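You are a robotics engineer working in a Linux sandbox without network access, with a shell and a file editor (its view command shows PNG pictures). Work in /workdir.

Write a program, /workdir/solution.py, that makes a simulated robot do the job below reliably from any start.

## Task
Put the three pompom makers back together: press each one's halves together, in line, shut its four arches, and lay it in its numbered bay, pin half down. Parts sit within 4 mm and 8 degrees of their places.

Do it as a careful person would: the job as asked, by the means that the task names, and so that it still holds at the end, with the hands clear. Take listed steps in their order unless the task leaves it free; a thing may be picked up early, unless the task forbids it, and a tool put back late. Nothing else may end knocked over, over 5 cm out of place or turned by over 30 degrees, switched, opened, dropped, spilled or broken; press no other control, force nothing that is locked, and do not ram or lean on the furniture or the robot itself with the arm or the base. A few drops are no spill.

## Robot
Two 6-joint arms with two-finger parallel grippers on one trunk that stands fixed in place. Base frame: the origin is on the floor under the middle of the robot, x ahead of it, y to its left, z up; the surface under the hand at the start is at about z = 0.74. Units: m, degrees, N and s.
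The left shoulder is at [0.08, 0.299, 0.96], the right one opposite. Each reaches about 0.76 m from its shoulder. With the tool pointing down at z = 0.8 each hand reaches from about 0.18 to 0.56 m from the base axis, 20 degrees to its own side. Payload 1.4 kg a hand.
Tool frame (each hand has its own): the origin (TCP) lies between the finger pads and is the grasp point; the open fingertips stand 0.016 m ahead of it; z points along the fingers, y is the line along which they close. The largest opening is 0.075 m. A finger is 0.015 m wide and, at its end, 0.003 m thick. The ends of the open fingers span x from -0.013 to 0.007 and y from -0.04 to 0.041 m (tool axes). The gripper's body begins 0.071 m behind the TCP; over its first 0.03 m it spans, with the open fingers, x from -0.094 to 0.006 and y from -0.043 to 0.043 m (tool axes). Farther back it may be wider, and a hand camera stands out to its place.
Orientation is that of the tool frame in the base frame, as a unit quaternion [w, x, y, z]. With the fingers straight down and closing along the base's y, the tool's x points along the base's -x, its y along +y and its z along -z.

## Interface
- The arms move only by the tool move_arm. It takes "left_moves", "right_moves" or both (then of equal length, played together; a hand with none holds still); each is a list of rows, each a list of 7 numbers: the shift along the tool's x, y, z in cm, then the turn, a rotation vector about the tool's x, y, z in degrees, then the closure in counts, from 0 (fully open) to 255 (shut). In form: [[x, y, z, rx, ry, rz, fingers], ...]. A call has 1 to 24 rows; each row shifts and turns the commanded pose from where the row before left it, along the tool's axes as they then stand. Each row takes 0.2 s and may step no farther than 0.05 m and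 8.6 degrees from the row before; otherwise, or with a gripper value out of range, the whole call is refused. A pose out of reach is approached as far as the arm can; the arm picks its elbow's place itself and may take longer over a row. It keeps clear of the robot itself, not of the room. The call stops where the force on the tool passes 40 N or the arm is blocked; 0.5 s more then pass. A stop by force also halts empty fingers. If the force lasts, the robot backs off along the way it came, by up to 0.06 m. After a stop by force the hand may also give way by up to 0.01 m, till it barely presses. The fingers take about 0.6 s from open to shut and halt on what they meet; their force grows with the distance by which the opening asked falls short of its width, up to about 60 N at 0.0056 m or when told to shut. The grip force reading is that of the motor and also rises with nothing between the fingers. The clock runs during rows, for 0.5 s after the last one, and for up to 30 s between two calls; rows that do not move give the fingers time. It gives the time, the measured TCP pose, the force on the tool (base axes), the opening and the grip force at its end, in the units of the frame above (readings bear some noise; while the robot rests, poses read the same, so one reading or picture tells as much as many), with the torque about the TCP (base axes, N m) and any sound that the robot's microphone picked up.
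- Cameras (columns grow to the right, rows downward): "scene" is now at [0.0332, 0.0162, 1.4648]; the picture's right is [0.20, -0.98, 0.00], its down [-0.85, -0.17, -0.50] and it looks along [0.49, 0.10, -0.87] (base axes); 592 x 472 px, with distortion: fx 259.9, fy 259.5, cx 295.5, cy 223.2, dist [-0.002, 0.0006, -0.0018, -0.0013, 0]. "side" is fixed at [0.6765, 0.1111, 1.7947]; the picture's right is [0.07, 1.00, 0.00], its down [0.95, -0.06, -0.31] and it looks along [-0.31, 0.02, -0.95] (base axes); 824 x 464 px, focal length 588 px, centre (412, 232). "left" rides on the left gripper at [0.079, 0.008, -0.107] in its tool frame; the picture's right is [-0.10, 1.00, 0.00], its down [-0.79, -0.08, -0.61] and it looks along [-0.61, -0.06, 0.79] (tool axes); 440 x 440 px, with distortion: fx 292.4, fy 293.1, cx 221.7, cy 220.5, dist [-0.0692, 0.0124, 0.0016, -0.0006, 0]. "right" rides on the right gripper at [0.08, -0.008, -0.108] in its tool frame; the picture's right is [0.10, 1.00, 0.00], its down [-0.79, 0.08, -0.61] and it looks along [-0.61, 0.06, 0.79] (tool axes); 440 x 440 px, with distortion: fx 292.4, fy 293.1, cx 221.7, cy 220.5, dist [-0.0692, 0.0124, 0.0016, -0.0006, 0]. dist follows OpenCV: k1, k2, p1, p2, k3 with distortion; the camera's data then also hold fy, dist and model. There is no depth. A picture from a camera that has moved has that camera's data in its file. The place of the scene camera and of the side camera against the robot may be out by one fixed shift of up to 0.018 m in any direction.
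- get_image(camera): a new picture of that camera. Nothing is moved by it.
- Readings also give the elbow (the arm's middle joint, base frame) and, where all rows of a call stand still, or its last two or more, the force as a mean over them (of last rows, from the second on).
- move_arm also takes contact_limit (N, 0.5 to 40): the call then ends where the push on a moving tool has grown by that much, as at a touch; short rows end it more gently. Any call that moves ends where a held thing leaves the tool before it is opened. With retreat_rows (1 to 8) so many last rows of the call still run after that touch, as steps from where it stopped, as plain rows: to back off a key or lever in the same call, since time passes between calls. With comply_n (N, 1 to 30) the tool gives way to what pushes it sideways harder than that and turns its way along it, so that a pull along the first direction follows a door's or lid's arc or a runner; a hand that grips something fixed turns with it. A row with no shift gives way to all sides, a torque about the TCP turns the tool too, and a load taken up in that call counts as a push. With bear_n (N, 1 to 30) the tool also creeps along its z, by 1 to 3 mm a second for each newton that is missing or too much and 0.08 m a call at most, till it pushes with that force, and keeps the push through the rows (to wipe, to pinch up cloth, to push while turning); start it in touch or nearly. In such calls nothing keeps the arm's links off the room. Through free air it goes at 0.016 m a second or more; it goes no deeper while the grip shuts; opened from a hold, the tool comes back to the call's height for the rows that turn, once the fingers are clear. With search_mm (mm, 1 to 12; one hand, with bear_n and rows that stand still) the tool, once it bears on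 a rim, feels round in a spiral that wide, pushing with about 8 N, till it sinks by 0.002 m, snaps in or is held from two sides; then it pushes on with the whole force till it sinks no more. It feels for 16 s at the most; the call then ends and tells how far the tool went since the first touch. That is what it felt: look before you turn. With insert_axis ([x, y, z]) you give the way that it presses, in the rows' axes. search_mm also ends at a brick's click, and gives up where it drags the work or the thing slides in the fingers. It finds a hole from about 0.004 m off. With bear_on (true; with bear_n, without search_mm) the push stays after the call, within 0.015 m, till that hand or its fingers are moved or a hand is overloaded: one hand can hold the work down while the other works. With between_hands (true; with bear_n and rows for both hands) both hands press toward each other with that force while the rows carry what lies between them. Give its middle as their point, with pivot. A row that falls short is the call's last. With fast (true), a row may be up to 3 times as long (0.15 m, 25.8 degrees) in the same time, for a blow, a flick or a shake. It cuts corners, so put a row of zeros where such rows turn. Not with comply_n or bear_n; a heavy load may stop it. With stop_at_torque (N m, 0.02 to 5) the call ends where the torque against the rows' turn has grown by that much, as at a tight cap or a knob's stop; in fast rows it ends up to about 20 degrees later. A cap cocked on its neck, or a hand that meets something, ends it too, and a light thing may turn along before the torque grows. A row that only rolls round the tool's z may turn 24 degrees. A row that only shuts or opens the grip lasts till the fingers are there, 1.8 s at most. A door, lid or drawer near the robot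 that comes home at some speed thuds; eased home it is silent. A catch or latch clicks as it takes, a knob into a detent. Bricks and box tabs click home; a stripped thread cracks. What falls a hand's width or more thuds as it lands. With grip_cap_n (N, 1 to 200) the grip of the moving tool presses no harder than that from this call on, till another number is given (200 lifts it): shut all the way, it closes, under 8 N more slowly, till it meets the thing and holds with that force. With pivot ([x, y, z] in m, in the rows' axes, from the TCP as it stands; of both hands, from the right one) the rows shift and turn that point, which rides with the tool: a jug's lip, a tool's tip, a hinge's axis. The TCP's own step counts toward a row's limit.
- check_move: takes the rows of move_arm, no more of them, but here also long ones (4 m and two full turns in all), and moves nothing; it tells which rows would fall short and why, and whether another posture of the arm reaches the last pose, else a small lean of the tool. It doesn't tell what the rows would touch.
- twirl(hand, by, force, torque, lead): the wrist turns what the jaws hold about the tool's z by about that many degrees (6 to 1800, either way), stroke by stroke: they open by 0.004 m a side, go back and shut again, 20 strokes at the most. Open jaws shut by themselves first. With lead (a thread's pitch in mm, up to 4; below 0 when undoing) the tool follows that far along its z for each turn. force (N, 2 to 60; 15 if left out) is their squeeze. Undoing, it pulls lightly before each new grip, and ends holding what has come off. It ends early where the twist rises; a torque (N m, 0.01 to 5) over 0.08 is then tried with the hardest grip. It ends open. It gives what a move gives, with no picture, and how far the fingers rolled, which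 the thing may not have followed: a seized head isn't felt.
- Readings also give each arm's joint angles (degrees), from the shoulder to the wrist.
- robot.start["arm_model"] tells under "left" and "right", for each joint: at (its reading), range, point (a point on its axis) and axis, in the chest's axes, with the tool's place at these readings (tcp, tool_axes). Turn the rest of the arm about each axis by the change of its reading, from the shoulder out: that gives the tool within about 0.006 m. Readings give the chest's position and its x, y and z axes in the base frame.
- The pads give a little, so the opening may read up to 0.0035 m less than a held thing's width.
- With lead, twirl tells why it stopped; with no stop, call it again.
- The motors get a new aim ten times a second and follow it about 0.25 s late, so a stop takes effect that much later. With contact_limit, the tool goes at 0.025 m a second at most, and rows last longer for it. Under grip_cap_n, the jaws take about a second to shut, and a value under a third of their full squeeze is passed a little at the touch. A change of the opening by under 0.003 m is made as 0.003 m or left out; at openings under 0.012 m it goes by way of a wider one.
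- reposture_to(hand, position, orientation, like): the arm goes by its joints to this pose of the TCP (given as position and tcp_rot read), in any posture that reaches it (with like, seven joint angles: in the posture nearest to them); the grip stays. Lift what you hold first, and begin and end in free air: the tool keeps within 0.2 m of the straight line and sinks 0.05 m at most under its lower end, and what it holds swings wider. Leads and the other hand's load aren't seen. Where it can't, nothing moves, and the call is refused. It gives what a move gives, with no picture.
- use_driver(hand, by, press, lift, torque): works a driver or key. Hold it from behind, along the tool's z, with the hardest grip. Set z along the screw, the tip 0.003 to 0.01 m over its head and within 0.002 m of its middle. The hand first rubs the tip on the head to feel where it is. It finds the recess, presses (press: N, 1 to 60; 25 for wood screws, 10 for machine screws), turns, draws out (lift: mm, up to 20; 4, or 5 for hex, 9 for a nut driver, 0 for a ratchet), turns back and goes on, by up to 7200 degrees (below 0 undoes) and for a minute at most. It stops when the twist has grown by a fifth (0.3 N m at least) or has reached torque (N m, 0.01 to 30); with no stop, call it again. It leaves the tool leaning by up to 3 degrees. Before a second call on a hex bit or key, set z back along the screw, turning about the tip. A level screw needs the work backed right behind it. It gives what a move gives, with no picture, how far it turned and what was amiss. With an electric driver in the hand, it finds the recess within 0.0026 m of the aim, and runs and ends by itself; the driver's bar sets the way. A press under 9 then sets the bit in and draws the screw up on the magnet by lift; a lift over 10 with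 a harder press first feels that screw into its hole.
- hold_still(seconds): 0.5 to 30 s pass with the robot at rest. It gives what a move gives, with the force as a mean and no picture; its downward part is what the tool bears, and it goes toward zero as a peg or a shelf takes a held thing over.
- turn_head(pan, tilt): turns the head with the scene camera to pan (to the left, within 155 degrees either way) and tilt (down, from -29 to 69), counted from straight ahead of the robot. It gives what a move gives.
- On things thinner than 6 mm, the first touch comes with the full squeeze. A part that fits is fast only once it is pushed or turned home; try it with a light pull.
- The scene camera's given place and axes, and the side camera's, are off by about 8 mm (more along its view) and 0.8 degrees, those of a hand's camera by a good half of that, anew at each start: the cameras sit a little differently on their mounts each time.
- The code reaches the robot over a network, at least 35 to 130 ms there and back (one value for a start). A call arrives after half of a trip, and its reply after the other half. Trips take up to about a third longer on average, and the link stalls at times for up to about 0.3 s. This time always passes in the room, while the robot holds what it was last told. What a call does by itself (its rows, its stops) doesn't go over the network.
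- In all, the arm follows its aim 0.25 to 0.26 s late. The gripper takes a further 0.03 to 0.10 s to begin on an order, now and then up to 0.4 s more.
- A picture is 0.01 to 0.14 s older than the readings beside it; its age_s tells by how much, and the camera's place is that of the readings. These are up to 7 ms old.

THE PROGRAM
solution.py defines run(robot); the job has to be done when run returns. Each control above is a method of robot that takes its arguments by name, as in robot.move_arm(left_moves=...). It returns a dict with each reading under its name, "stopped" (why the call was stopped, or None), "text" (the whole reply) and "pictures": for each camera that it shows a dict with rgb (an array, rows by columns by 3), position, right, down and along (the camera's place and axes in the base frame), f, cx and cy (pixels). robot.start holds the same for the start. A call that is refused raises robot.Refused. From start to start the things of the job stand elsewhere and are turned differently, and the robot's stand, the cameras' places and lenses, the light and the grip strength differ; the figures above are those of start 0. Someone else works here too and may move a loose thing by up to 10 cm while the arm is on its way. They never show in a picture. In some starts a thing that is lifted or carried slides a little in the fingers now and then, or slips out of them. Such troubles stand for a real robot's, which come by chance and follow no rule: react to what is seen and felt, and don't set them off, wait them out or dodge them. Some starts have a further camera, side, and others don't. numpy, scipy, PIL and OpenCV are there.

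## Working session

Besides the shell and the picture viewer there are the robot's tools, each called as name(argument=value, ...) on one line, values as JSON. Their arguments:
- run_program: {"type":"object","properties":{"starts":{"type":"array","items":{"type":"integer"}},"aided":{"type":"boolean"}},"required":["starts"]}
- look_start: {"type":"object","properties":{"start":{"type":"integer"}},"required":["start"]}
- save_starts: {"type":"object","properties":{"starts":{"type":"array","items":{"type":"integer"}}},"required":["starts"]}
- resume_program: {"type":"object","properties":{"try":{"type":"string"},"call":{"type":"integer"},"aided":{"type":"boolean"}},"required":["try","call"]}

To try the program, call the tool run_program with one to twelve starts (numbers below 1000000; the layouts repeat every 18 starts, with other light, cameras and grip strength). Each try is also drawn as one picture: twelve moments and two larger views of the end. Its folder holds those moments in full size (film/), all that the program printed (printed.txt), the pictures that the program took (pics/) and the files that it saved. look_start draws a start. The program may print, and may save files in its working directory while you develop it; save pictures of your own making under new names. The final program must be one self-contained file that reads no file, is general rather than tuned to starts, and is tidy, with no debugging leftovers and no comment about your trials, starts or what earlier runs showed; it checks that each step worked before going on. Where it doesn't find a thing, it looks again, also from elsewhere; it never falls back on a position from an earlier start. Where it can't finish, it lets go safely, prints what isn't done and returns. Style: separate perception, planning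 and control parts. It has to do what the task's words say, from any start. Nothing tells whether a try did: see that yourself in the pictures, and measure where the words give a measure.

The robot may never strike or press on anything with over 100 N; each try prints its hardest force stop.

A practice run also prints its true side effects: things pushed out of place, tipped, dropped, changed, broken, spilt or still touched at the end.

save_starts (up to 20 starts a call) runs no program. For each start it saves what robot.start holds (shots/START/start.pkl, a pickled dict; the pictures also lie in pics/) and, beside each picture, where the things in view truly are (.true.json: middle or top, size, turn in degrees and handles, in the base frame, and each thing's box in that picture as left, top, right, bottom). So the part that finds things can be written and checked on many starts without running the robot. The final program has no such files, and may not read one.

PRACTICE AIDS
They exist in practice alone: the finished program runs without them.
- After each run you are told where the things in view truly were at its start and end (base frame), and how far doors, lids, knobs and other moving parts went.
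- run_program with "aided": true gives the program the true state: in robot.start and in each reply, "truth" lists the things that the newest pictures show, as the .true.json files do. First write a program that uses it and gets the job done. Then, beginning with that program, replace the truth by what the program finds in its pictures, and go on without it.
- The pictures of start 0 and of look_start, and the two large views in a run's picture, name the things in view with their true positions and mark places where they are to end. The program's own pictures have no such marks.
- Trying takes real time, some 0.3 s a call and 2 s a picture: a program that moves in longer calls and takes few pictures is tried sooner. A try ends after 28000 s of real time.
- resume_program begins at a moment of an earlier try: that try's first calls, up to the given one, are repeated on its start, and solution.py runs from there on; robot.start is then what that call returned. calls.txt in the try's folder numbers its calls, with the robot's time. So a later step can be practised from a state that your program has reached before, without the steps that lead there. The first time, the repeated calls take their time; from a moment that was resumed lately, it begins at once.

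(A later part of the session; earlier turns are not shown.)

```bash
cd /workdir; ls dev src; cat dev/full.py | head -200; ls runs/045_start1023; cat runs/045_start1023/printed.txt
```

```text
dev:
__pycache__
b1.py
b1r.py
base.py
build.py
calib.py
calib2.py
cam.py
case.py
cl.py
dry.py
dv.py
e1.py
e10.py
e11.py
e12.py
e13.py
e14.py
e17.py
e19.py
e2.py
e3.py
e4.py
e5.py
e6.py
e7.py
e8.py
e9.py
ed.py
fing.py
fing2.py
full.py
hold.py
kin.py
lg.sh
mont.py
plot.py
pom.py
pv.py
records.pkl
refine.py
reinit.py
shape.py
sm.sh
t1.py
t10.py
t11.py
t12.py
t13.py
t14.py
t15.py
t16.py
t17.py
t18.py
t19.py
t2.py
t2.sh
t20.py
t21.py
t22.py
t23.py
t24.py
t25.py
t26.py
t27.py
t28.py
t29.py
t30.py
t5.py
t6.py
t7.py
t8.py
t9.py
tr.py
vis.py
wrapper.py
x1.py
x10.py
x11.py
x2.py
x3.py
x4.py
x5.py
x6.py
x7.py
x8.py
x9.py
x_jit.py

src:
0_head.py
1_shapes.py
2_fit.py
3_find.py
4_calib.py
5_control.py
6_plan.py
7_scene.py
8_job.py
"""Runs the job with a log, overlays and (when aided) comparisons with the truth."""
from dv import *
import traceback, functools, sys
G={}
def log(*a):
    r=G['robot']; print(f"#{r.n} t={r.last.get('clock',0):.0f}",*a,file=G['log'],flush=True)
def short(name): return 'H' if name==HOLDER else f'{name[1][0]}{name[0]}'
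def true_pose(name):
    tr=G['robot'].truth
    try:
        if name==HOLDER: t=tr['maker holder']; return np.r_[t['centre'][:2],BOARD_TOP],t['yaw']+90,t['tilt']
        kind='pin' if name[1]=='maker' else name[1]; c,y=true_half(tr,name[0],kind); return c,y,tr[f'{kind} half{name[0]}']['tilt']
    except KeyError: return None
def err(name,p):
    t=true_pose(name)
    return '' if t is None else f"err {(p[:3,3]-t[0])*1e3} {(yaw_of(p)/DEG-t[1]+90)%180-90:.0f} tt{t[2]}"
def angles(size):
    try: return [G['robot'].truth[f'{COL[size]} {w} {lv} arch']['now'] for lv in ('lower','upper') for w in ('first','second')]
    except KeyError: return ''
def rel(size):
    try: return true_rel(G['robot'].truth,size)
    except KeyError: return ''
def true_bay(size):
    a,h=true_pose((size,'pin')),true_pose(HOLDER)
    if a is None or h is None: return ''
    return f"bay {(apply(inverse(level(*h[0],h[1]*DEG)),a[0])-(*BAY_PLACE[size],BAY_FLOOR+HALF_HEIGHT))*1e3} {(a[1]-h[1]+90)%180-90:.0f} tt{a[2]}"
def lm(s,name):
    c=s.calibration; L=c.landmarks.get(name); rs=[r for r in c.records if r.landmark is L]
    if not rs: return '--'
    r=rs[-1]; m=r.whitening@difference(L.pose,r.arm.camera(r.joints)@r.in_camera)
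    return f'lm{len(rs)} chi {np.linalg.norm(m[:3]):.1f}/{np.linalg.norm(m[3:]):.1f}'
RECORDS=[]
_see=Calibration.see_lying
def see(self,arm,joints,name,in_camera,fit,height):
    _see(self,arm,joints,name,in_camera,fit,height)
    RECORDS.append(dict(n=G['robot'].n,arm=self.arms.index(arm),joints=joints,name=name,in_camera=in_camera,cov=fit.covariance,agreement=fit.agreement,height=height,landmark=id(self.landmarks[name]),keep=self.landmarks[name],truth=true_pose(name),tips=list(self.tips.values())))
Calibration.see_lying=see
FITS=[]
_fit=pom.fit_bodies
def fit_logged(view,guesses,*a,**k):
    fits=_fit(view,guesses,*a,**k); FITS.append((view,guesses,fits)); return fits
pom.fit_bodies=fit_logged
def fits_text(entries): return ' ; '.join(' '.join(f"{f.agreement:.2f}{fd(difference(g.pose,f.body.pose))}" for g,f in zip(gs,fs)) for _,gs,fs in entries)
def draw(entries,tag=''):
    if entries:
        v,_,fs=max(entries,key=lambda e:e[2][0].agreement); cam=v.camera; v.camera=v.cam0
        try: overlay(v,[f.body for f in fs],f"o{G['robot'].n:03d}{tag}.jpg")
        finally: v.camera=cam
_hv=HandView.__init__
def hv(self,hand,pic): _hv(self,hand,pic); self.cam0=self.camera
HandView.__init__=hv
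def after(cls,name):
    def deco(report):
        f=getattr(cls,name)
        @functools.wraps(f)
        def g(self,*a,**k):
            n=len(FITS); t=time.time(); out=None; ok=False; r=G['robot']; n0=r.n
            case=dumps((self,a,k)) if cls is Scene and name!='see_board' and G.get('save') else None
            try: out=f(self,*a,**k); ok=True; return out
            finally:
                if case: pickle.dump(dict(name=name,case=case,picture=r.picture if r.n>n0 else None,truth=r.truth),open(f'c{r.n:03d}_{name}.pkl','wb'))
                try: report(self,out,FITS[n:],('' if ok else 'FAILED ')+f'({time.time()-t:.1f}s)',*a,**k)
                except Exception: log('report error',name,traceback.format_exc())
                if cls is Scene: FITS.clear()
        setattr(cls,name,g)
    return deco
@after(Scene,'locate')
def _(s,out,fits,st,hand,name,reach=0,swing=0):
    draw(fits); b=s.things.get(name); log(' locate',hand.side[0],short(name),st,fits_text(fits),'->',fmt(b.pose),(b.angles/DEG).round(),lm(s,name),err(name,b.pose))
@after(Scene,'see_load')
def _(s,out,fits,st,hand,*o):
    draw(fits); log(' load',hand.side[0],hand.load and short(hand.load.name),st,fits_text(fits),f'gap {hand.gap*1e3:.1f}',hand.load and err(hand.load.name,hand.carried.pose))
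@after(Scene,'still_lies')
def _(s,out,fits,st,hand,name): draw(fits); log(' lies',out,st,fits_text(fits),rel(name[0]))
@after(Scene,'see_over')
def _(s,out,fits,st,hand,base):
    draw(fits[:1]); size=hand.load.name[0]; b=s.things[base].pose if out is None else out; b=b if base!=HOLDER else bay_pose(b,size)
    log(' over',st,[[round(f.agreement,2) for f in e[2]] for e in fits],'rel',fd(difference(b,hand.carried.pose)),'true',rel(size) if base!=HOLDER else true_bay(size))
@after(Scene,'see_fingers')
def _(s,out,fits,st,hand): log(' fingers',hand.side[0],fits_text(fits))
@after(Scene,'see_board')
def _(s,out,fits,st,pic): log(' board',s.board is not None and fmt(s.board),G['robot'].truth.get('work board',{}).get('centre'))
@after(Scene,'search_holder')
def _(s,out,fits,st,view):
    draw(fits); log(' holder',out,st,fits_text(fits),HOLDER in s.things and (fmt(s.things[HOLDER].pose),err(HOLDER,s.things[HOLDER].pose)),lm(s,HOLDER))
@after(Scene,'search_parts')
def _(s,out,fits,st,views):
    log('SURVEY',st,len(fits),'fits',[round(f[2][0].agreement,2) for f in fits])
    for n,b in s.things.items(): log('   ',short(n),fmt(b.pose),(b.angles/DEG).round(),lm(s,n),err(n,b.pose))
    ims=[]
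    for i,v in enumerate(views):
        if s.things: overlay(v,list(s.things.values()),'_t.jpg'); ims.append(cv2.resize(cv2.imread('_t.jpg'),(600,600),interpolation=cv2.INTER_AREA))
    if len(ims)==8: cv2.imwrite(f"s{G['robot'].n:03d}.jpg",np.vstack([np.hstack(ims[:4]),np.hstack(ims[4:])]))
    FITS.clear()
@after(Planner,'route')
def _(s,t,fits,st,name,goal,base=None):
    if t: log('ROUTE',short(name),st,t.hand.side,f'cost {t.cost:.1f} pitch {np.degrees(np.arccos(-t.grip[2,2]))*np.sign(-t.grip[2,0] if False else 1):.0f} head {heading_of(t.grip)/DEG:.0f}',t.final,fmt(s.things[name].pose),'->',fmt(t.path[-1]))
@after(Planner,'bench')
def _(s,b,fits,st,size): log('BENCH',size,st,f'{b.cost:.1f}',b.place is not None and fmt(b.place),b.blockers)
@after(Hand,'shut')
def _(h,out,fits,st,force): log(' shut',h.side[0],f'gap {h.gap*1e3:.1f}')
@after(Hand,'bear_down')
def _(h,out,fits,st,force,*a): log(' bear',h.side[0],force,st,G['robot'].last[h.side+'_contact_force'],fmt(h.carried.pose) if h.load else fmt(h.pose),repr(h.heard))
@after(Job,'lower_onto')
def _(j,out,fits,st,hand,base,*a): log(' lowered',st,hand.load and fmt(hand.carried.pose),fmt(j.things[base].pose),G['robot'].last[hand.side+'_contact_force'],repr(hand.heard))
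@after(Job,'join')
def _(j,out,fits,st,size): log('JOINED',size,st,rel(size))
@after(Job,'shut')
def _(j,out,fits,st,size): log('SHUT',size,st,angles(size))
@after(Job,'seat')
def _(j,out,fits,st,size):
    m=j.things.get((size,'maker')); log('SEATED',size,st,m and fd(bay_offset(j.things[HOLDER].pose,m,size)),true_bay(size),angles(size),rel(size))
_print=print
def job_print(*a):
    _print(f"#{G['robot'].n}",*a); log('!!!',*a)
    e=sys.exc_info()[1]
    if e is not None and not isinstance(e,Setback): log('Traceback',traceback.format_exc())
pom.print=job_print
_send=Hand._send
def send(self,*a,**k):
    try: return _send(self,*a,**k)
    finally:
        if self.heard: log('   heard',self.heard)
Hand._send=send
_survey=Job.survey
def survey(self):
    r=G['robot']
    open(f'j{r.n:03d}.state','wb').write(dumps((r.n,self)))
    return _survey(self)
Job.survey=survey
def run(robot,state=None):
    G['robot']=robot=Rec(robot); G['log']=open('log.txt','w'); G['save']=True; t=time.time()
    try: (load_state(state,robot) if state else Job(robot)).run()
    except Exception: log(traceback.format_exc()); raise
    pickle.dump(RECORDS,open('records.pkl','wb'))
    print(f"cpu {time.process_time():.0f} s, {robot.n} calls, {time.time()-t:.0f} s real, clock {robot.last['clock']:.0f}, rss {__import__('resource').getrusage(0).ru_maxrss//1024} MB")
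@after(Planner,'pinch')
def _(s,t,fits,st,name):
    if t: log('PINCH',short(name),st,t.hand.side,f'cost {t.cost:.1f} pitch {np.degrees(np.arccos(-t.grip[2,2])):.0f} head {heading_of(t.grip)/DEG:.0f}',fmt(s.things[name].pose))
calls.txt
film
film.png
pics
printed.txt
solution.py
The 38 mm maker lies shut in its bay.
The 48 mm maker lies shut in its bay.
The 58 mm maker lies shut in its bay.
```

```bash
cd /workdir; sed -n 1,420p solution.py
```

```text
"""Reassembles three pompom makers and lays each in its numbered bay.

Parts of this file: geometry, shapes, perception, calibration, control, planning, job.
Lengths are in metres and angles in radians, unless a name or a comment says otherwise.
Poses are 4 x 4 matrices in the base frame.
"""
from dataclasses import dataclass, replace
from functools import lru_cache
from itertools import islice, product

import cv2
import numpy as np
from scipy import sparse
from scipy.spatial import cKDTree
from scipy.spatial.transform import Rotation

MM = 1e-3
DEG = np.pi / 180
SIZES = (38, 48, 58)
BOARD_TOP = 0.749
TIP = 0.016                     # fingertips ahead of the TCP
MAX_GAP = 0.075


class Setback(Exception):
    """A step did not work; the job looks again and tries anew."""


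# =============================================================================================
# Geometry
# =============================================================================================

def rotation(vector):
    return cv2.Rodrigues(np.asarray(vector, float))[0]


def rotation_vector(matrix):
    return Rotation.from_matrix(matrix[..., :3, :3]).as_rotvec()


def pose(position=(0, 0, 0), axes=np.eye(3)):
    result = np.eye(4)
    result[:3, :3], result[:3, 3] = axes, position
    return result


def shift(x=0.0, y=0.0, z=0.0):
    return pose((x, y, z))


def turn(x=0.0, y=0.0, z=0.0):
    return pose(axes=rotation((x, y, z)))


def level(x, y, z, yaw):
    return shift(x, y, z) @ turn(z=yaw)


def inverse(a):
    return pose(-a[:3, :3].T @ a[:3, 3], a[:3, :3].T)


def apply(a, points):
    return np.asarray(points, float) @ a[:3, :3].T + a[:3, 3]


def apply_all(poses, points):
    return points @ poses[..., :3, :3].swapaxes(-1, -2) + poses[..., None, :3, 3]


def raised(a, height):
    return shift(z=height) @ a


def difference(a, b):
    """Shift and rotation vector, in base axes, that take pose a to pose b."""
    turned = rotation_vector(b[..., :3, :3] @ a[..., :3, :3].swapaxes(-1, -2))
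    return np.concatenate([b[..., :3, 3] - a[..., :3, 3], turned], -1)


def displaced(a, change):
    return pose(a[:3, 3] + change[:3], rotation(change[3:6]) @ a[:3, :3])


def distance(a, b):
    return np.linalg.norm(a[:3, 3] - b[:3, 3])


def yaw_of(a):
    return np.arctan2(a[..., 1, 0], a[..., 0, 0])


def heading_of(tools):
    """The direction in which a tool's camera looks, seen from above."""
    return np.arctan2(-tools[..., 1, 0], -tools[..., 0, 0])


def tilt_of(a):
    return np.arccos(np.clip(a[2, 2], -1, 1))


def levelled(a):
    return level(*a[:3, 3], yaw_of(a))


def settled(a):
    """The pose without a tilt that is too slight to be real."""
    return levelled(a) if tilt_of(a) < 3 * DEG else a


def wrap(angle, period=2 * np.pi):
    return (angle + period / 2) % period - period / 2


def polar(radius, angle):
    return np.stack([radius * np.cos(angle), radius * np.sin(angle)], -1)


def ramp(values, start, end):
    return np.clip((values - start) / (end - start), 0, 1).astype(np.float32)


def tool_down(yaw=0.0, pitch=0.0, roll=0.0):
    """Fingers down, closing along y; pitch leans the hand back, roll leans it to the right."""
    return turn(z=yaw) @ turn(y=-pitch) @ turn(x=roll) @ turn(y=np.pi)


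# =============================================================================================
# Shapes (drawn in millimetres)
# =============================================================================================

HUB, ARCH, STEEL, PRINT, WOOD, FINGER, DIGITS = range(7)
LABEL = {38: 7, 48: 8, 58: 9}
HOLDER = (0, "holder")          # things are named (size, kind)
HALF_HEIGHT = 16 * MM           # a half's origin lies in the plane where the halves meet
REST = {"pin": HALF_HEIGHT, "socket": 0.0, "maker": HALF_HEIGHT, "holder": 0.0}      # origin over the underside
WIDE_OPEN = 169 * DEG
APPARENT = {38: 1.012, 48: 1.003, 58: 1.0}      # the brighter the plastic, the larger it looks
BOARD_HALF, HOLDER_HALF = np.array([180, 440]) * MM, np.array([69, 107]) * MM
BAY_FLOOR, HOLDER_TOP = 7 * MM, 20.4 * MM
BAY_PLACE = {38: (9 * MM, 74 * MM), 48: (9 * MM, 10 * MM), 58: (9 * MM, -64 * MM)}


@dataclass(frozen=True)
class Mesh:
    """Triangles with a material and a link each; link k > 0 turns about hinges[k - 1]."""
    faces: np.ndarray
    material: np.ndarray
    link: np.ndarray
    hinges: np.ndarray


def build_mesh(pieces, hinges=(), scale=1.0):
    counts = [len(faces) for faces, _, _ in pieces]
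    return Mesh(np.concatenate([p[0] for p in pieces]) * scale * MM, np.repeat([p[1] for p in pieces], counts),
                np.repeat([p[2] for p in pieces], counts), np.reshape(hinges, (-1, 3)) * scale * MM)


def loft(rings, endless=False):
    """Outward-facing triangles between successive closed rings."""
    rings = np.asarray(rings, float)
    k, n, _ = rings.shape
    i, j = np.meshgrid(np.arange(k if endless else k - 1), np.arange(n), indexing="ij")
    a, b, c, d = i * n + j, i * n + (j + 1) % n, (i + 1) % k * n + (j + 1) % n, (i + 1) % k * n + j
    corners = np.concatenate([np.stack([a, b, c], -1), np.stack([a, c, d], -1)])
    faces = [rings.reshape(-1, 3)[corners.reshape(-1, 3)]]
    for ring in () if endless else (rings[0], rings[-1][::-1]):
        faces.append(np.stack([np.roll(ring, -1, 0), ring, np.broadcast_to(ring.mean(0), ring.shape)], 1))
    faces = np.concatenate(faces)
    return faces if np.linalg.det(faces).sum() > 0 else faces[:, ::-1]


def at_height(outline, z):
    return np.c_[outline, np.full(len(outline), z)]


def lathe(profile, x=0.0, sides=14):
    around = np.arange(sides) * 2 * np.pi / sides
    return loft([at_height(polar(radius, around) + (x, 0), z) for radius, z in profile])


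def wall(xs, inner, outer, bottom, top):
    return loft([[(x, a, bottom), (x, b, bottom), (x, b, top), (x, a, top)]
                 for x, a, b in np.broadcast(xs, inner, outer)])


def block(low, high, cells):
    faces = []
    for k, (side, order) in product(range(3), ((high, 1), (low, -1))):
        i, j = (k + 1) % 3, (k + 2) % 3
        grid = np.full((cells[i] + 1, cells[j] + 1, 3), float(side[k]))
        grid[..., i] = np.linspace(low[i], high[i], cells[i] + 1)[:, None]
        grid[..., j] = np.linspace(low[j], high[j], cells[j] + 1)
        a, b, c, d = grid[:-1, :-1], grid[1:, :-1], grid[1:, 1:], grid[:-1, 1:]
        both = np.concatenate([np.stack([a, b, c], 2), np.stack([a, c, d], 2)])
        faces.append(both.reshape(-1, 3, 3)[:, ::order])
    return np.concatenate(faces)


def hinge_reach(size):
    """From the middle of a maker to a hinge."""
    return (size / 2 + 10) * MM


def disc_width(size):
    return 0.746 * size * MM


def hub_faces(size):
    """One end of the bar and one side of the pierced disc."""
    h = hinge_reach(size) / MM
    width = np.r_[np.linspace(0.133 * size, 5.25, 9), 4.7, 3.15, 0.8]
    faces = [wall(np.r_[np.linspace(0, h, 9), h + 2.4, h + 4.2, h + 5.25], -width, width, 0, 3)]
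    for first, middle, last in ((10, 50, 70), (70, 90, 110), (110, 130, 170)):
        around = np.linspace(first, last, 13) * DEG
        rim = polar(size * (0.373 - 0.0175 * (1 - np.abs(np.cos(6 * around))) ** 1.5), around)
        rim = np.r_[rim, rim[-1:] * 0.75, rim[-1:] * 0.5, [[0, 0]], rim[:1] * 0.5, rim[:1] * 0.75]
        centre = polar(0.258 * size, middle * DEG)
        hole = centre + 0.056 * size * (rim - centre) / np.linalg.norm(rim - centre, axis=1)[:, None]
        rings = [at_height(rim, 0.4), at_height(rim, 2.55), at_height(hole, 2.55), at_height(hole, 0.4)]
        faces.append(loft(rings, endless=True))
    return np.concatenate(faces)


def arch_faces(size):
    """A shut arch: the trough, the arm to the hinge at +x, the barrel and the catch."""
    h, outer, inner = hinge_reach(size) / MM, size / 2 + 0.58, 0.198 * size
    across = polar(1, np.linspace(0, np.pi, 11)).round(9)
    across = np.sign(across) * np.abs(across) ** 0.35
    profile = np.r_[across * ((outer - inner) / 2, 7.55), across[::-1] * ((outer - inner) / 2 - 2.1, 6.55)]
    profile += (outer + inner) / 2, 8.3
    trough = loft([np.c_[polar(profile[:, 0], a) + (0, 0.52), profile[:, 1]] for a in np.linspace(0, np.pi, 17)])
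    catch_x = np.r_[np.linspace(inner, h - 6.3, 5), h + np.array([-3.5, 0.5, 4.8, 9.9])]
    catch_y = np.r_[[0.62] * 5, 4.9, 5.5, 4.65, 6.8]
    catch = wall(catch_x, catch_y, catch_y + np.r_[[2.3] * 5, [1.7] * 4], 3.8, 15.35)
    arm = wall(np.linspace(-h, -inner, 6), 0.62, 2.92, 3.8, 15.35)
    return np.concatenate([trough, catch, arm, lathe([(4.95, 3.8), (4.95, 15.35)], -h)]) * (-1, -1, 1)


def half_pieces(size, socket, first_link=1):
    h = hinge_reach(size) / MM
    pieces = [(lathe([(6.4, 2.9), (5, 5.5), (3.65, 16)]), HUB, 0), (lathe([(3.5, -0.05), (3.5, 0.1)], sides=8), PRINT, 0)]
    if not socket:
        pieces.append((lathe([(1.35, 16), (1.35, 24.3), (0.7, 25.3)], sides=8), STEEL, 0))
    for link, sign in enumerate((1, -1), first_link):
        pieces += [(hub_faces(size) * (sign, sign, 1), HUB, 0), (arch_faces(size) * (sign, sign, 1), ARCH, link),
                   (lathe([(2, -0.2), (2, 16.05)], sign * h, 10), STEEL, 0)]
    if socket:
        return [(((0, 0, 16) + faces * (1, 1, -1))[:, ::-1], material, link) for faces, material, link in pieces]
    return [(faces - (0, 0, 16), material, link) for faces, material, link in pieces]


@lru_cache(None)
def part_mesh(size, kind):
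    """A "pin" half, a "socket" half or a whole "maker". An arch's angle is 0 when shut."""
    h = hinge_reach(size) / MM
    hinges = [(h, 0, 0), (-h, 0, 0)]
    if kind == "maker":
        return build_mesh(half_pieces(size, False) + half_pieces(size, True, 3), hinges * 2, APPARENT[size])
    return build_mesh(half_pieces(size, kind == "socket"), hinges, APPARENT[size])


@lru_cache(None)
def holder_mesh():
    top, floor, pieces, edge = HOLDER_TOP / MM, BAY_FLOOR / MM, [], 107
    for size in SIZES:
        x, y = np.divide(BAY_PLACE[size], MM)
        near, far, right, left = x - size / 2 - 23.1, x + size / 2 + 23.1, y - size / 2 - 2.3, y + size / 2 + 2.3
        pieces += [(block((-69, left, 0), (69, edge, top), (8, 1, 2)), WOOD, 0),
                   (block((-69, right, 0), (near, left, top), (2, 3, 2)), WOOD, 0),
                   (block((far, right, 0), (69, left, top), (1, 3, 2)), WOOD, 0),
                   (block((near, right, 0), (far, left, floor), (8, 5, 1)), HUB, 0),
                   (block((-65.6, y - 18.1, top), (-47.2, y + 18.1, top + 0.1), (4, 6, 1)), LABEL[size], 0),
                   (block((-62.9, y - 10, top), (-49.9, y + 10, top + 0.2), (1, 1, 1)), DIGITS, 0)]
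        edge = right
    return build_mesh(pieces + [(block((-69, -107, 0), (69, edge, top), (8, 1, 2)), WOOD, 0)])


def title(name):
    return "holder" if name == HOLDER else f"{name[0]} mm {name[1]}" + " half" * (name[1] != "maker")


def on_board(board, points, margin=0.0):
    return (np.abs(apply(inverse(board), points)[..., :2]) < BOARD_HALF - margin).all(-1)


def bay_pose(holder, size):
    """Where a maker lies in its bay."""
    return levelled(holder) @ shift(*BAY_PLACE[size], BAY_FLOOR + HALF_HEIGHT)


def finger_mesh(gap):
    """The two wedge-shaped fingers in the tool frame."""
    z = np.r_[16, 15, 13, 10, np.linspace(5, -50, 12)]
    rounding = np.r_[4.45, 2.2, 0.7, [0] * 13]
    front = np.interp(z, (-50, 16), (10.6, 8.2)) - rounding
    back = np.interp(z, (-50, 16), (-51.6, -5.25)) + rounding
    thick = np.interp(z, (-50, -20, 0, 13, 16), (19, 7.4, 3.35, 2.05, 0.4))
    one = loft([[(a, 0, h), ((2 * a + b) / 3, 0, h), ((a + 2 * b) / 3, 0, h), (b, 0, h), (b, t, h), (a, t, h), (a, t / 2, h)]
                for a, b, t, h in zip(front, back, thick, z)]) + (0, gap / MM / 2, 0)
    return build_mesh([(one, FINGER, 0), ((one * (1, -1, 1))[:, ::-1], FINGER, 0)])


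def box_corners(xs, ys, zs):
    return np.array(list(product(xs, ys, zs)), float) * MM


class Body:
    """A mesh at a pose, with the angles of its arches."""

    def __init__(self, mesh, place, angles=()):
        self.mesh, self.pose, self.angles = mesh, place.copy(), np.array(angles, float)

    def at(self, place):
        return Body(self.mesh, place, self.angles)

    def facing(self, yaw):
        """The same part, described so that its x axis points to the side of this direction."""
        if abs(wrap(yaw_of(self.pose) - yaw)) <= np.pi / 2:
            return self
        return Body(self.mesh, self.pose @ turn(z=np.pi), self.angles.reshape(-1, 2)[:, ::-1].ravel())

    def faces(self):
        faces = self.mesh.faces.copy()
        for link, (angle, hinge) in enumerate(zip(self.angles, self.mesh.hinges), 1):
            own = self.mesh.link == link
            faces[own] = (faces[own] - hinge) @ rotation((0, 0, angle)).T + hinge
        return apply(self.pose, faces)

    def motion(self, points, links):
        """How points on these links move with shift, rotation and arch angles."""
        rates = np.zeros((len(points), 6 + len(self.angles), 3))
        rates[:, :3] = np.eye(3)
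        rates[:, 3:6] = np.cross(np.eye(3), (points - self.pose[:3, 3])[:, None])
        for link, hinge in enumerate(apply(self.pose, self.mesh.hinges), 1):
            rates[links == link, 5 + link] = np.cross(self.pose[:3, 2], points[links == link] - hinge)
        return rates

    def change_from(self, other):
        return np.r_[difference(other.pose, self.pose), self.angles - other.angles]

    def changed(self, change):
        return Body(self.mesh, displaced(self.pose, change), self.angles + change[6:])


def joined(size, pin, socket):
    """The maker that these halves form, where the socket half is."""
    return Body(part_mesh(size, "maker"), socket.pose, np.r_[pin.facing(yaw_of(socket.pose)).angles, socket.angles])


def covers(body, point, within=8 * MM):
    """Whether a point lies this close to the body, seen from above."""
    return np.linalg.norm(body.faces()[:, 0, :2] - point, axis=1).min() < within


def overlap(a, b):
    return covers(a, b.pose[:2, 3]) or covers(b, a.pose[:2, 3])


def company(things, name):
    """The things that this one lies on or under."""
    def together(a, b):
        if a == HOLDER:
            return (np.abs(apply(inverse(things[a].pose), things[b].pose[:3, 3])[:2]) < HOLDER_HALF + 0.01).all()
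        return together(b, a) if b == HOLDER else distance(things[a].pose, things[b].pose) < 0.04

    return [other for other in things if other != name and together(name, other)]


def laden_holder(things, without=None):
    """The holder and the parts in it as one rigid body."""
    holder = things[HOLDER]
    faces, material = [holder_mesh().faces], [holder_mesh().material]
    for name in set(company(things, HOLDER)) - {without}:
        faces.append(apply(inverse(holder.pose), things[name].faces()))
        material.append(np.where(things[name].mesh.material == ARCH, LABEL[name[0]], things[name].mesh.material))
    material = np.concatenate(material)
    return Body(Mesh(np.concatenate(faces), material, 0 * material, np.zeros((0, 3))), holder.pose)


# =============================================================================================
# Perception: fitting shapes to a picture
# =============================================================================================

OPPONENT = np.float32([[0.33, 0.33, 0.33], [1, 0, -1], [-0.5, 1, -0.5]])

# Schedules of a fit, stage by stage: pixel size, iterations, and whether light and shade count beside colour.
NEAR_BY_COLOUR = ((3, 6, False), (2, 4, False), (1, 10, True))
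WIDE_BY_COLOUR = ((6, 6, False),) + NEAR_BY_COLOUR
FAR_BY_COLOUR = ((10, 6, False),) + WIDE_BY_COLOUR
NEAR_BY_SHADE = ((3, 4, True), (2, 3, True), (1, 10, True))
CLOSE_BY_SHADE, CLOSEST_BY_SHADE = NEAR_BY_SHADE[1:], ((1, 12, True),)
WIDE_BY_SHADE = ((6, 6, True), (3, 6, True), (2, 4, True), (1, 10, True))


def blur(image, sigma):
    return cv2.GaussianBlur(image, (0, 0), sigma)


def colour_traits(rgb):
    """Greenness, blueness and lightness; a change of light shifts them alike for all colours."""
    log = np.log(rgb + 8)
    return np.stack([log[..., 1] - log[..., 0], log[..., 2] - log[..., 1], log.mean(-1)], -1)


def redness_of(traits):
    return -traits[..., 0] - traits[..., 1]


def filled_in(image, known, reach):
    """The image as carried over from its known pixels to all others."""
    known = known[..., None]
    return ((blur(image * known, reach) + 0.003 * blur(image * known, 10) + 1e-6 * image.mean((0, 1)))
            / (blur(known, reach) + 0.003 * blur(known, 10) + 1e-6)[..., None])


def camera_pose(picture):
    u, _, v = np.linalg.svd(np.array([picture["right"], picture["down"], picture["along"]], float).T)
    return pose(picture["position"], u @ v)
```

```bash
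cd /workdir; cat src/8_job.py
```

```text
# =============================================================================================
# The job
# =============================================================================================

INNER_STATIONS, OUTER_STATIONS = (0.0, 0.16), (0.32, 0.42)          # of the survey, sideways from the board's middle
HEAD_POSES = ((0, 55), (25, 55), (-25, 55), (0, 65), (0, 40))       # pan and tilt in degrees
PRESS_FORCES, LATCHING_FORCE = (24, 29), 50                         # newtons
GRIPPED_WITHIN, LATCHED_WITHIN = 3.5 * MM, 1.2 * MM                 # of the width that the fingers should read
MAX_SETBACKS, MAX_SETBACKS_IN_A_ROW = 20, 8


@dataclass(frozen=True)
class Fitting:
    """How a part goes home: lined up at some height within some play along x and y,
    and sent a little beyond its seat; it may stay this short of it."""
    hover: float
    play: tuple
    beyond: float
    short: float


PIN_FIT = Fitting(13 * MM, (0.8 * MM, 0.8 * MM), 2 * MM, 6 * MM)
BAY_FIT = Fitting(20 * MM, (1.4 * MM, 0.9 * MM), 5 * MM, 2.4 * MM)


class Job:
    def __init__(self, robot):
        self.robot = robot
        self.hands = left, right = [Hand(robot, side) for side in SIDES]
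        left.partner, right.partner = right, left
        self.scene, self.swept, self.seated = Scene(self.hands), set(), set()
        self.things = self.scene.things
        self.begun = dict.fromkeys(SIZES, 0)
        self.setbacks_in_a_row, self.chance = 0, np.random.default_rng(0)

    def whim(self, count):
        return self.chance.random(count) * np.clip(0.5 * (self.setbacks_in_a_row - 1), 0, 3)

    def planner(self):
        return Planner(self.hands, self.scene.board, self.things, self.whim)

    # ----- Looking round

    def get_ready(self):
        """Clears the head's view, lets each camera see its own fingers, and finds the board."""
        for hand in self.hands:
            hand.open()
            hand.park()
            self.scene.see_fingers(hand)
        for pan, tilt in HEAD_POSES:
            self.robot.turn_head(pan=pan, tilt=tilt)
            self.scene.see_board(self.robot.get_image(camera="scene")["pictures"]["scene"])
            if self.scene.board is not None:
                return
        raise Setback("the board was not found")

    def survey(self):
        """Looks the whole board over with both hands' cameras."""
        views, holder_seen = [], False
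        first = min(self.hands, key=lambda hand: hand.parked)
        first.partner.park()
        for hand, outward in product((first, first.partner), INNER_STATIONS + OUTER_STATIONS):
            hand.open()
            hand.go(survey_pose(hand, self.scene.board, outward, self.whim))
            views.append(self.scene.look(hand))
            if outward in INNER_STATIONS:
                holder_seen |= self.scene.search_holder(views[-1])
        if not holder_seen:
            raise Setback("the holder was not found")
        self.scene.search_parts(views)
        self.seated = {size for size in self.seated if self.in_bay(size, (9 * MM, 9 * MM, 6 * MM), 10 * DEG)}

    def in_bay(self, size, within, askew):
        maker = self.things.get((size, "maker"))
        if not maker or not is_shut(maker):
            return False
        offset = bay_offset(self.things[HOLDER].pose, maker, size)
        return (np.abs(offset[:3]) < within).all() and np.abs(offset[3:]).max() < askew

    # ----- Taking and setting down

    def take(self, name, transfer):
        """Grips a part under the camera's eye and lifts it."""
        hand, hold, place = transfer.hand, transfer.hold, self.approach(name, transfer)
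        grip = place @ transfer.grip
        hand.move(grip, step=4 * MM)
        hand.nudge(grip, 1.2 * MM)
        hand.shut(hold.force)
        if abs(hand.gap - hold.width) > GRIPPED_WITHIN:
            raise Setback(f"the grip on the {title(name)} failed")
        hand.load = Load(name, self.scene.remove(name).at(inverse(hand.pose) @ place), hand.gap, hand.pose)
        hand.move(raised(hand.pose, (transfer.path[0] - place)[2, 3]), step=0.01)
        self.scene.see_load(hand)

    def approach(self, name, transfer):
        """Measures a part from afar and from close by, brings the fingers just short of their grip, and gives its place."""
        hand = transfer.hand
        hand.partner.park()
        hand.open()
        hand.go(self.things[name].pose @ transfer.grip @ FAR_LOOK)
        hand.move(settled(self.scene.locate(hand, name, 0.03).pose) @ transfer.grip @ NEAR_LOOK, step=0.015)
        place = settled(self.scene.locate(hand, name).pose)
        hand.open(transfer.hold.opening)
        hand.move(place @ transfer.grip @ JUST_SHORT, step=0.01)
        hand.nudge(place @ transfer.grip @ JUST_SHORT, slack=2)
        return place

    def release(self, hand):
        """Lets go of the load where it is and draws the hand back."""
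        self.things[hand.load.name] = hand.carried
        hand.move(hand.pose, touching=True)
        hand.open(hand.gap + 15 * MM)
        hand.rise(0.05)
        hand.open()

    def set_down(self, hand, place):
        name = hand.load.name
        hand.move(raised(hand.holding_at(place), 8 * MM), step=0.01)
        hand.move(raised(hand.holding_at(place), -4 * MM), step=3 * MM, touching=True)
        self.release(hand)
        self.scene.locate(hand, name)

    def fetch(self, name, goal, base=None):
        """Gets a part into a hand with a grip that suits the goal, setting it down on the way if need be."""
        for _ in range(3):
            transfer = self.planner().route(name, goal, base)
            self.take(name, transfer)
            if transfer.final:
                return transfer
            self.deliver(transfer)
        raise Setback(f"no good grip on the {title(name)} was found")

    def deliver(self, transfer):
        hand = transfer.hand
        hand.move(*hand.holding_at(transfer.path[1:-1]))
        self.scene.see_load(hand)
        self.set_down(hand, transfer.path[-1])

    def lower_onto(self, hand, base, seat, fitting):
        """Lines the load up over its seat on the base and lowers it home."""
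        def holding(height):
            return raised(hand.holding_at(home), height)

        home = levelled(self.things[base].pose) @ seat
        hand.move(holding(fitting.hover + 15 * MM), holding(fitting.hover + 2 * MM), step=0.01)
        for leniency in np.r_[1, 1, np.linspace(1, 2, 10)]:
            home = self.scene.see_over(hand, base) @ seat
            offset = difference(home, hand.carried.pose)
            if hand.arm.reach(holding(0))[ELBOW] < LEAST_BEND + 5 * DEG:
                break
            askew, astray = np.abs(offset[3:]).max(), np.abs(offset[:3] - (0, 0, fitting.hover)).max()
            if askew > 3 * DEG * leniency or astray > 8 * MM * leniency:
                hand.move(holding(fitting.hover + 2 * MM), step=0.01)
            elif np.linalg.norm(offset[:2] @ home[:2, :2] / fitting.play) > leniency:
                hand.nudge(pose((0, 0, fitting.hover) - offset[:3]) @ hand.pose, 0.4 * MM, slack=3)
            else:
                hand.move(raised(hand.pose, -offset[2] - fitting.beyond), step=2 * MM, touching=True)
                if (hand.carried.pose - home)[2, 3] < fitting.short * np.sqrt(leniency) or "snap" in hand.heard:
                    return
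                hand.move(raised(hand.pose, fitting.hover), holding(fitting.hover + 2 * MM), step=4 * MM)
        raise Setback(f"the {title(hand.load.name)} does not go home on the {title(base)}")

    # ----- The three steps for each maker

    def join(self, size):
        """Sets the socket half on the pin, presses it home, and lifts it to see that the pin half comes along."""
        pin, socket = (size, "pin"), (size, "socket")
        stacked = socket in company(self.things, pin)
        transfer = self.fetch(socket, levelled(self.things[pin].pose), pin)
        hand = transfer.hand
        self.things[pin] = self.things[pin].facing(yaw_of(transfer.path[-1]))
        way = hand.holding_at(transfer.path[1:-1])
        beside = outlook(hand, way[-1], self.things[pin])
        hand.move(*way[:-1], beside)
        presses = 0
        while not (presses or stacked) or self.scene.still_lies(hand, pin):
            if presses == 3:
                raise Setback(f"the halves of the {title((size, 'maker'))} do not hold together")
            self.scene.locate(hand, pin, 0.03)
            self.lower_onto(hand, pin, np.eye(4), PIN_FIT)
            self.scene.calibration.forget(pin)
            hand.load.rest = hand.pose
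            for force in PRESS_FORCES:
                hand.bear_down(force, hand.load.body.pose[:3, 3])
                if "snap" in hand.heard:
                    break
            hand.move(raised(hand.load.rest, 25 * MM), step=5 * MM)
            hand.move(beside, step=0.01)
            presses += 1
        lower = self.scene.remove(pin)
        maker = joined(size, lower, hand.carried)
        hand.load = replace(hand.load, name=(size, "maker"), body=maker.at(hand.load.body.pose))
        self.scene.joined.add(size)
        self.scene.see_load(hand)
        hand.move(way[-1], step=0.015)
        self.set_down(hand, levelled(lower.pose))

    def shut(self, size):
        """Sweeps both ends shut, and once more, a little farther, where an arch still stands open."""
        name = size, "maker"
        self.things[name] = self.things[name].facing(BENCH_YAW)
        sweepers = self.hands
        for last_angle in SWEEP_END * np.array([1, 1.6, 2.2]):
            leans = self.planner().leans_at(size, levelled(self.things[name].pose))
            places = self.stand_by(name, leans)
            for hand in sweepers:
                self.sweep(hand, size, places, leans, last_angle)
            self.scene.calibration.forget(name)
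            self.things[name] = Body(part_mesh(size, "maker"), places[hand], np.full(4, 5 * DEG))
            hand.partner.park()
            gaps = self.scene.locate(hand, name, swing=0.2).angles.reshape(2, 2).max(0)
            sweepers = [hand for hand in self.hands if gaps[SWEPT_END[hand.side]] > 13 * DEG]
            if not sweepers:
                break
        if not is_shut(self.things[name]):
            raise Setback(f"the arches of the {title(name)} are not shut")
        self.swept.add(size)

    def stand_by(self, name, leans):
        """Brings both hands, fingers shut, over a maker; gives its place as each hand sees it."""
        seen = {}
        for hand in sorted(self.hands, key=lambda hand: hand.parked):
            hand.shut(20)
            if hand.gap > 3 * MM:
                raise Setback(f"the {hand.side} hand's fingers have caught on something")
            hand.go(levelled(self.things[name].pose) @ HUB_TOP @ leans[hand.side] @ HUB_LOOK)
            place = self.scene.locate(hand, name, 0.03).pose
            seen[hand] = inverse(hand.pose) @ place
        return {hand: levelled(hand.pose @ seen[hand]) for hand in self.hands}

    @staticmethod
    def sweep(hand, size, places, leans, last_angle):
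        """The hand pushes the two arches of its end round their hinge, while its partner holds the hub down."""
        def at(angle):
            return places[hand] @ sweep_point(size, hand.side, angle) @ leans[hand.side]

        helper, start = hand.partner, hand.pose
        hub = places[helper] @ HUB_TOP @ leans[helper.side]
        helper.move(raised(hub, 15 * MM), step=0.015)
        helper.nudge(raised(hub, 15 * MM), slack=2)
        helper.move(raised(hub, -2 * MM), step=3 * MM, touching=True)
        helper.bear_down(10)
        hand.move(raised(at(SWEEP_START), 0.04))
        hand.move(at(SWEEP_START), step=0.01, touching=True)
        hand.move(*map(at, np.linspace(SWEEP_START, 20 * DEG, 21)[1:]), step=0.015, touching=True)
        hand.move(*map(at, np.linspace(20 * DEG, last_angle, 7)[1:]), touching=True)
        hand.move(at(25 * DEG), raised(at(25 * DEG), 0.04), start, step=0.01)
        helper.move(raised(hub, 20 * MM), hub @ HUB_LOOK, step=0.015)

    def latch(self, name):
        """Pinches all four arches at once; they are only as narrow as the ring when they are latched."""
        pinch = self.planner().pinch(name)
        hand, hold = pinch.hand, pinch.hold
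        hand.move(self.approach(name, pinch) @ pinch.grip, step=4 * MM)
        self.scene.calibration.forget(name)
        hand.shut(hold.force)
        if hand.gap > hold.width + LATCHED_WITHIN:
            for force in (LATCHING_FORCE, hold.force):
                hand.open(hold.opening)
                hand.shut(force)
        if not -GRIPPED_WITHIN < hand.gap - hold.width < LATCHED_WITHIN:
            self.swept.discard(name[0])
            raise Setback(f"the arches of the {title(name)} are not shut")
        self.things[name] = Body(self.things[name].mesh, self.things[name].pose, np.zeros(4))
        hand.open(hold.opening)
        hand.rise(0.055)

    def seat(self, size):
        """Lays the maker in its bay and looks whether it lies there."""
        name = size, "maker"
        if not company(self.things, name):
            self.latch(name)
        transfer = self.fetch(name, bay_pose(self.things[HOLDER].pose, size), HOLDER)
        hand = transfer.hand
        flipped = abs(wrap(yaw_of(transfer.path[-1]) - yaw_of(self.things[HOLDER].pose))) > np.pi / 2
        way = hand.holding_at(transfer.path[1:-1])
        hand.move(*way[:-2], within_easy_reach(hand, ahead_of(way[-1], -65 * MM, up=15 * MM)))
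        self.scene.locate(hand, HOLDER, 0.03)
        hand.move(way[-1])
        self.lower_onto(hand, HOLDER, bay_pose(np.eye(4), size) @ turn(z=np.pi * flipped), BAY_FIT)
        self.release(hand)
        self.scene.locate(hand, name, 4 * MM)
        if not self.in_bay(size, (7 * MM, 5 * MM, 3.5 * MM), 5 * DEG):
            raise Setback(f"the {title(name)} does not lie in its bay")
        self.seated.add(size)

    def finish_one(self):
        """Takes the maker that is easiest now through all the steps that it still needs."""
        todo = [size for size in SIZES if size not in self.seated]
        seen = set(self.things)
        at_hand = [size for size in todo if (size, "maker") in seen or {(size, "pin"), (size, "socket")} <= seen]
        if not at_hand or at_hand != todo and self.setbacks_in_a_row < 3:
            raise Setback("not all parts were found")
        for size in self.swept.intersection(at_hand) if self.setbacks_in_a_row < 4 else ():
            if (size, "maker") in self.things and is_shut(self.things[size, "maker"]):
                return self.seat(size)
        for size in at_hand:
            if (size, "pin") in self.things and (size, "socket") in company(self.things, (size, "pin")):
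                return self.join(size)
        planner = self.planner()
        benches = {size: planner.bench(size) for size in at_hand}
        size = min(benches, key=lambda size: benches[size].cost + self.begun[size])
        bench = benches[size]
        if not np.isfinite(bench.cost):
            raise Setback("there is no room to work")
        self.begun[size] += 1
        for name in bench.blockers:
            self.deliver(self.fetch(name, self.planner().aside(name, apply(bench.place, sweep_zone(size)))))
        lower = (size, "maker") if (size, "maker") in self.things else (size, "pin")
        if np.abs(difference(levelled(self.things[lower].facing(BENCH_YAW).pose), bench.place)).max() > 1e-3:
            self.deliver(self.fetch(lower, bench.place))
        if lower[1] == "pin":
            self.join(size)
        self.shut(size)
        self.seat(size)

    # ----- Setbacks

    def let_go(self, hand):
        """Puts back what the hand holds and brings the hand clear."""
        if hand.load:
            hand.rise(BOARD_TOP + 0.075 - hand.pose[2, 3])
            hand.go(raised(hand.load.rest, 0.05))
            hand.move(hand.load.rest, step=4 * MM, touching=True)
            self.release(hand)
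        if hand.gap > 3 * MM and hand.closure == 255:
            hand.open(hand.gap + 15 * MM)
        hand.rise(BOARD_TOP + 0.09 - hand.pose[2, 3])
        hand.park()
        hand.open()

    def clear_hands(self):
        for hand in self.hands:
            for attempt in range(6):
                try:
                    self.let_go(hand)
                    break
                except Exception as trouble:
                    print(f"While letting go: {trouble}.")
                    if attempt >= 3:
                        hand.load = None

    def run(self):
        setbacks = 0
        while setbacks < MAX_SETBACKS and self.setbacks_in_a_row < MAX_SETBACKS_IN_A_ROW:
            try:
                if self.scene.board is None:
                    self.get_ready()
                self.survey()
                if len(self.seated) == len(SIZES):
                    break
                self.finish_one()
                self.setbacks_in_a_row = 0
            except Exception as trouble:        # whatever went wrong, the hands let go and the job starts from a fresh look
                print(f"Looking again, because {trouble}.")
                setbacks, self.setbacks_in_a_row = setbacks + 1, self.setbacks_in_a_row + 1
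                self.clear_hands()
        self.clear_hands()
        for size in SIZES:
            print(f"The {title((size, 'maker'))} " + ("lies shut in its bay." if size in self.seated else "is NOT done."))


def run(robot):
    Job(robot).run()
```

```bash
cd /workdir; cat src/5_control.py
```

```text
# =============================================================================================
# Control: one arm with its gripper and camera
# =============================================================================================

SIDES = {"left": 1, "right": -1}
OWN_GRIPPER = np.r_[box_corners((7,), (-100, 100), (-47, -80)), box_corners((-40,), (-100, 100), (-77, -80))]
FINGER_HULL = np.r_[box_corners((-5.5, 8.5), (0, 2.5), (16,)), box_corners((-52, 11), (0, 19), (-50,))]
BODY_HULLS = (np.r_[box_corners((-52, 11), (-25, 25), (-50,)), box_corners((-95, 11), (-50, 50), (-71, -200))],
              box_corners((0, 100), (-30, 30), (-90, -140)))


def finger_hulls(gap):
    return [(FINGER_HULL + (0, gap / 2, 0)) * (1, side, 1) for side in (1, -1)]


class HandView(View):
    """A picture of a hand's camera, with the hand's own body and the other hand left out."""

    def __init__(self, hand, picture):
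        super().__init__(picture, hand.arm.camera(hand.joints))
        self.arm, self.joints, self.gap = hand.arm, hand.joints, hand.gap
        self.hide(apply(hand.pose, OWN_GRIPPER))
        for hull in finger_hulls(hand.gap):
            self.hide(apply(hand.pose, hull), self.clear_of_fingers)
        for hull in (*finger_hulls(hand.partner.gap), *BODY_HULLS):
            self.hide(apply(hand.partner.pose, hull))
        self.follow_calibration()

    def follow_calibration(self):
        self.camera = self.arm.camera(self.joints)
        self.fingers = [Body(finger_mesh(self.gap), self.arm.tool(self.joints))]


@dataclass
class Load:
    """A part in the fingers: its body in the tool frame, its width, and a pose of the tool at which it can be put down."""
    name: tuple
    body: Body
    width: float
    rest: np.ndarray


class Hand:
    """Brings the tool to true poses in spite of soft joints and friction."""

    FRICTION = np.array([0.27, 0.7, 0.43, 0.4, 0.33, 0.42]) * DEG       # how far each joint trails its command
    STIFFNESS = np.array([80, 80, 80, 10, 10, 10])                      # N m per radian
    STILL = 0.05 * DEG
    NUDGING = [2, 3, 4]                                                 # joints with short levers

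    def __init__(self, robot, side):
        self.robot, self.side, self.sign = robot, side, SIDES[side]
        self.arm = ArmModel(robot.start, side)
        self.joints, self.lead = self.arm.rest, np.zeros(6)             # the command is joints + lead
        self.closure, self.heard, self.load, self.partner = 0, "", None, None
        self.home = shift(0.23, 0.46 * self.sign, 0.95) @ tool_down(0.6 * self.sign)
        self._read(robot.start)

    @property
    def pose(self):
        return self.arm.tool(self.joints)

    @property
    def parked(self):
        return distance(self.pose, self.home) < 0.06

    @property
    def carried(self):
        return self.load.body.at(self.pose @ self.load.body.pose)

    def holding_at(self, place):
        """The tool pose that has the load at this place."""
        return place @ inverse(self.load.body.pose)

    def _read(self, reply):
        """Takes the joint readings, refined by the position reading."""
        def reading(name):
            return np.array(reply[f"{self.side}_{name}"])

        joints = reading("joint angles")[MOVING_JOINTS] * DEG
        tool, rates = self.arm.forward(joints, False)
        joints += np.linalg.pinv(rates[:3]) @ (reading("position") - tool[:3, 3])
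        self.lead, self.joints = self.lead - (joints - self.joints), joints
        self.gap = float(reading("finger_gap"))

    def _in_rows(self, commands):
        """The commands, with more in between where a step is too long for one row."""
        rows = [self.joints + self.lead]
        for command in commands:
            step = difference(*self.arm.tool(np.array([rows[-1], command]), False))
            count = int(max(np.linalg.norm(step[:3]) / 0.045, np.linalg.norm(step[3:]) / (8 * DEG))) + 1
            rows += list(np.linspace(rows[-1], command, count + 1)[1:])
        return rows[1:]

    def _send(self, commands, **options):
        """Commands these joint angles, row by row."""
        commands = self._in_rows(commands)
        for first in range(0, len(commands), 24):
            part = np.array([self.joints + self.lead, *commands[first:first + 24]])
            poses = self.arm.tool(part, False)
            steps = np.linalg.inv(poses[:-1]) @ poses[1:]
            rows = [[*row, self.closure] for row in np.c_[steps[:, :3, 3] * 100, rotation_vector(steps) / DEG].tolist()]
            try:
                reply = self.robot.move_arm(**{self.side + "_moves": rows}, **options)
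            except self.robot.Refused as refusal:
                raise Setback(f"the {self.side} hand's move was refused: {refusal}") from refusal
            self.lead = part[-1] - self.joints
            self._read(reply)
            self.partner._read(reply)
            self.heard = reply["text"].partition("heard:")[2].partition("\n")[0]
            fell_short = f"{self.side} hand out of reach" in reply["text"] and np.ptp(part, axis=0).max() > 2 * DEG
            trouble = reply["stopped"] or fell_short and "out of reach"
            if trouble:
                self.lead = np.zeros(6)
            if reply["stopped"]:
                self.partner.lead = np.zeros(6)
            if self.load and self.gap < self.load.width - 4 * MM:
                self.load, trouble = None, "the part slipped out"
            if trouble:
                raise Setback(f"the {self.side} hand was stopped: {trouble}")

    def _track(self, goals, step):
        """Joint angles along straight lines through the goals."""
        track, here = [self.joints], self.pose
        for goal in goals:
            change = difference(here, goal)
            count = int(max(np.linalg.norm(change[:3]) / step, np.linalg.norm(change[3:]) / (6 * DEG))) + 1
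            for share in np.arange(1, count + 1) / count:
                track.append(self.arm.reach(displaced(here, change * share), track[-1]))
            here = goal
        return track

    def _unwinding(self):
        """Commands that take the strain out of joints that press on something."""
        wound = self.lead - np.clip(self.lead, -2 * self.FRICTION, 2 * self.FRICTION)
        return [self.joints + self.lead - wound * share for share in (0.5, 1) if wound.any()]

    def _drive(self, track, touching=False):
        """Follows the track, leading each joint that has to move by its friction."""
        lead, commands, anchor = np.clip(self.lead, -self.FRICTION / 2, self.FRICTION / 2), [], track[0]
        for joints in track[1:]:
            moving = np.abs(joints - anchor) > self.STILL
            lead = np.where(moving, self.FRICTION * np.clip((joints - anchor) / (2 * self.STILL), -1, 1), lead)
            anchor = np.where(moving, joints, anchor)
            commands.append(joints + lead)
        self._send(self._unwinding() + commands)
        if not touching:
            trust = np.interp(np.abs(self.joints - track[0]) / DEG, (0.1, 0.2, 2, 10), (0, 0.3, 0.3, 0.8))
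            self.lead = np.clip(self.lead + trust * (lead - self.lead), -1.25 * self.FRICTION, 1.25 * self.FRICTION)

    def move(self, *goals, step=0.02, touching=False):
        """Moves along straight lines; touching says that the tool may end up held back by something."""
        self._drive(self._track(goals, step), touching)

    def rise(self, height):
        """Goes straight up by this much; an arm near its limits keeps its wrist still and lets the tool lean."""
        track, count, weights = [self.joints], int(height / 0.01) + 1, np.repeat([1, 0.05], 3)[:, None]
        for _ in range(count if height > 0 else 0):
            free = (np.arange(6) != WRIST) | (self.arm.ease(track[-1]) > 7 * DEG)
            rates = self.arm.forward(track[-1])[1] * weights * free
            track.append(np.clip(track[-1] + np.linalg.pinv(rates)[:, 2] * height / count, *self.arm.limits.T))
        self._drive(track)

    def nudge(self, goal, within=1 * MM, slack=1.0, tries=4):
        """Corrects a small error of position, as far as small turns of the joints can; in height, slack times as much will do."""
        weight = np.array([1, 1, 1 / slack])
        for _ in range(tries):
            tool, rates = self.arm.forward(self.joints)
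            error, rates = (goal - tool)[:3, 3] * weight, rates[:3, self.NUDGING] * weight[:, None]
            turns = np.linalg.solve(rates.T @ rates + 0.04 ** 2 * np.eye(3), rates.T @ error)
            if np.linalg.norm(rates @ turns) < within:
                return
            self._drive([self.joints, self.joints + 0.9 * turns @ np.eye(6)[self.NUDGING]])

    def go(self, goal):
        """Swings through free air to a pose, the tool's point on a straight line where the arm allows."""
        start, target = self.pose, self.arm.reach(goal)
        count = int(max(distance(start, goal) / 0.03, np.abs(target - self.joints).sum() / (9 * DEG),
                        np.linalg.norm(difference(start, goal)[3:]) / (5 * DEG))) + 1
        shares = np.r_[np.arange(count), count - 0.5, count - 0.15, count][:, None] / count
        between = self.joints + (target - self.joints) * shares
        poses = self.arm.tool(between)
        poses[:, :3, 3] = start[:3, 3] + (goal - start)[:3, 3] * shares
        straight, reached = self.arm.solve(poses, between)
        self._drive(straight if reached.all() else between)

    def park(self):
        if not self.parked:
            self.go(self.home)

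    def bear_down(self, force, point=(0, 0, TIP), rows=4):
        """Winds the soft joints up so that this point of the tool bears down on what it touches."""
        tool, rates = self.arm.forward(self.joints)
        lead = rates.T @ np.r_[0, 0, -force, np.cross(tool[:3, :3] @ point, (0, 0, -force))] / self.STIFFNESS
        self._send([self.joints + self.lead + (lead - self.lead) * share for share in np.arange(1, rows + 1) / rows])

    def open(self, gap=MAX_GAP):
        closure, self.load = round(255 * (1 - min(gap / MAX_GAP, 1))), None
        if closure != self.closure:
            self._send(self._unwinding())
            self.closure = closure
            self._send([self.joints + self.lead])

    def shut(self, force):
        if self.closure != 255:
            self.closure = 255
            self._send([self.joints + self.lead] * 3, grip_cap_n=force)

    def view(self):
        return HandView(self, self.robot.get_image(camera=self.side)["pictures"][self.side])
```

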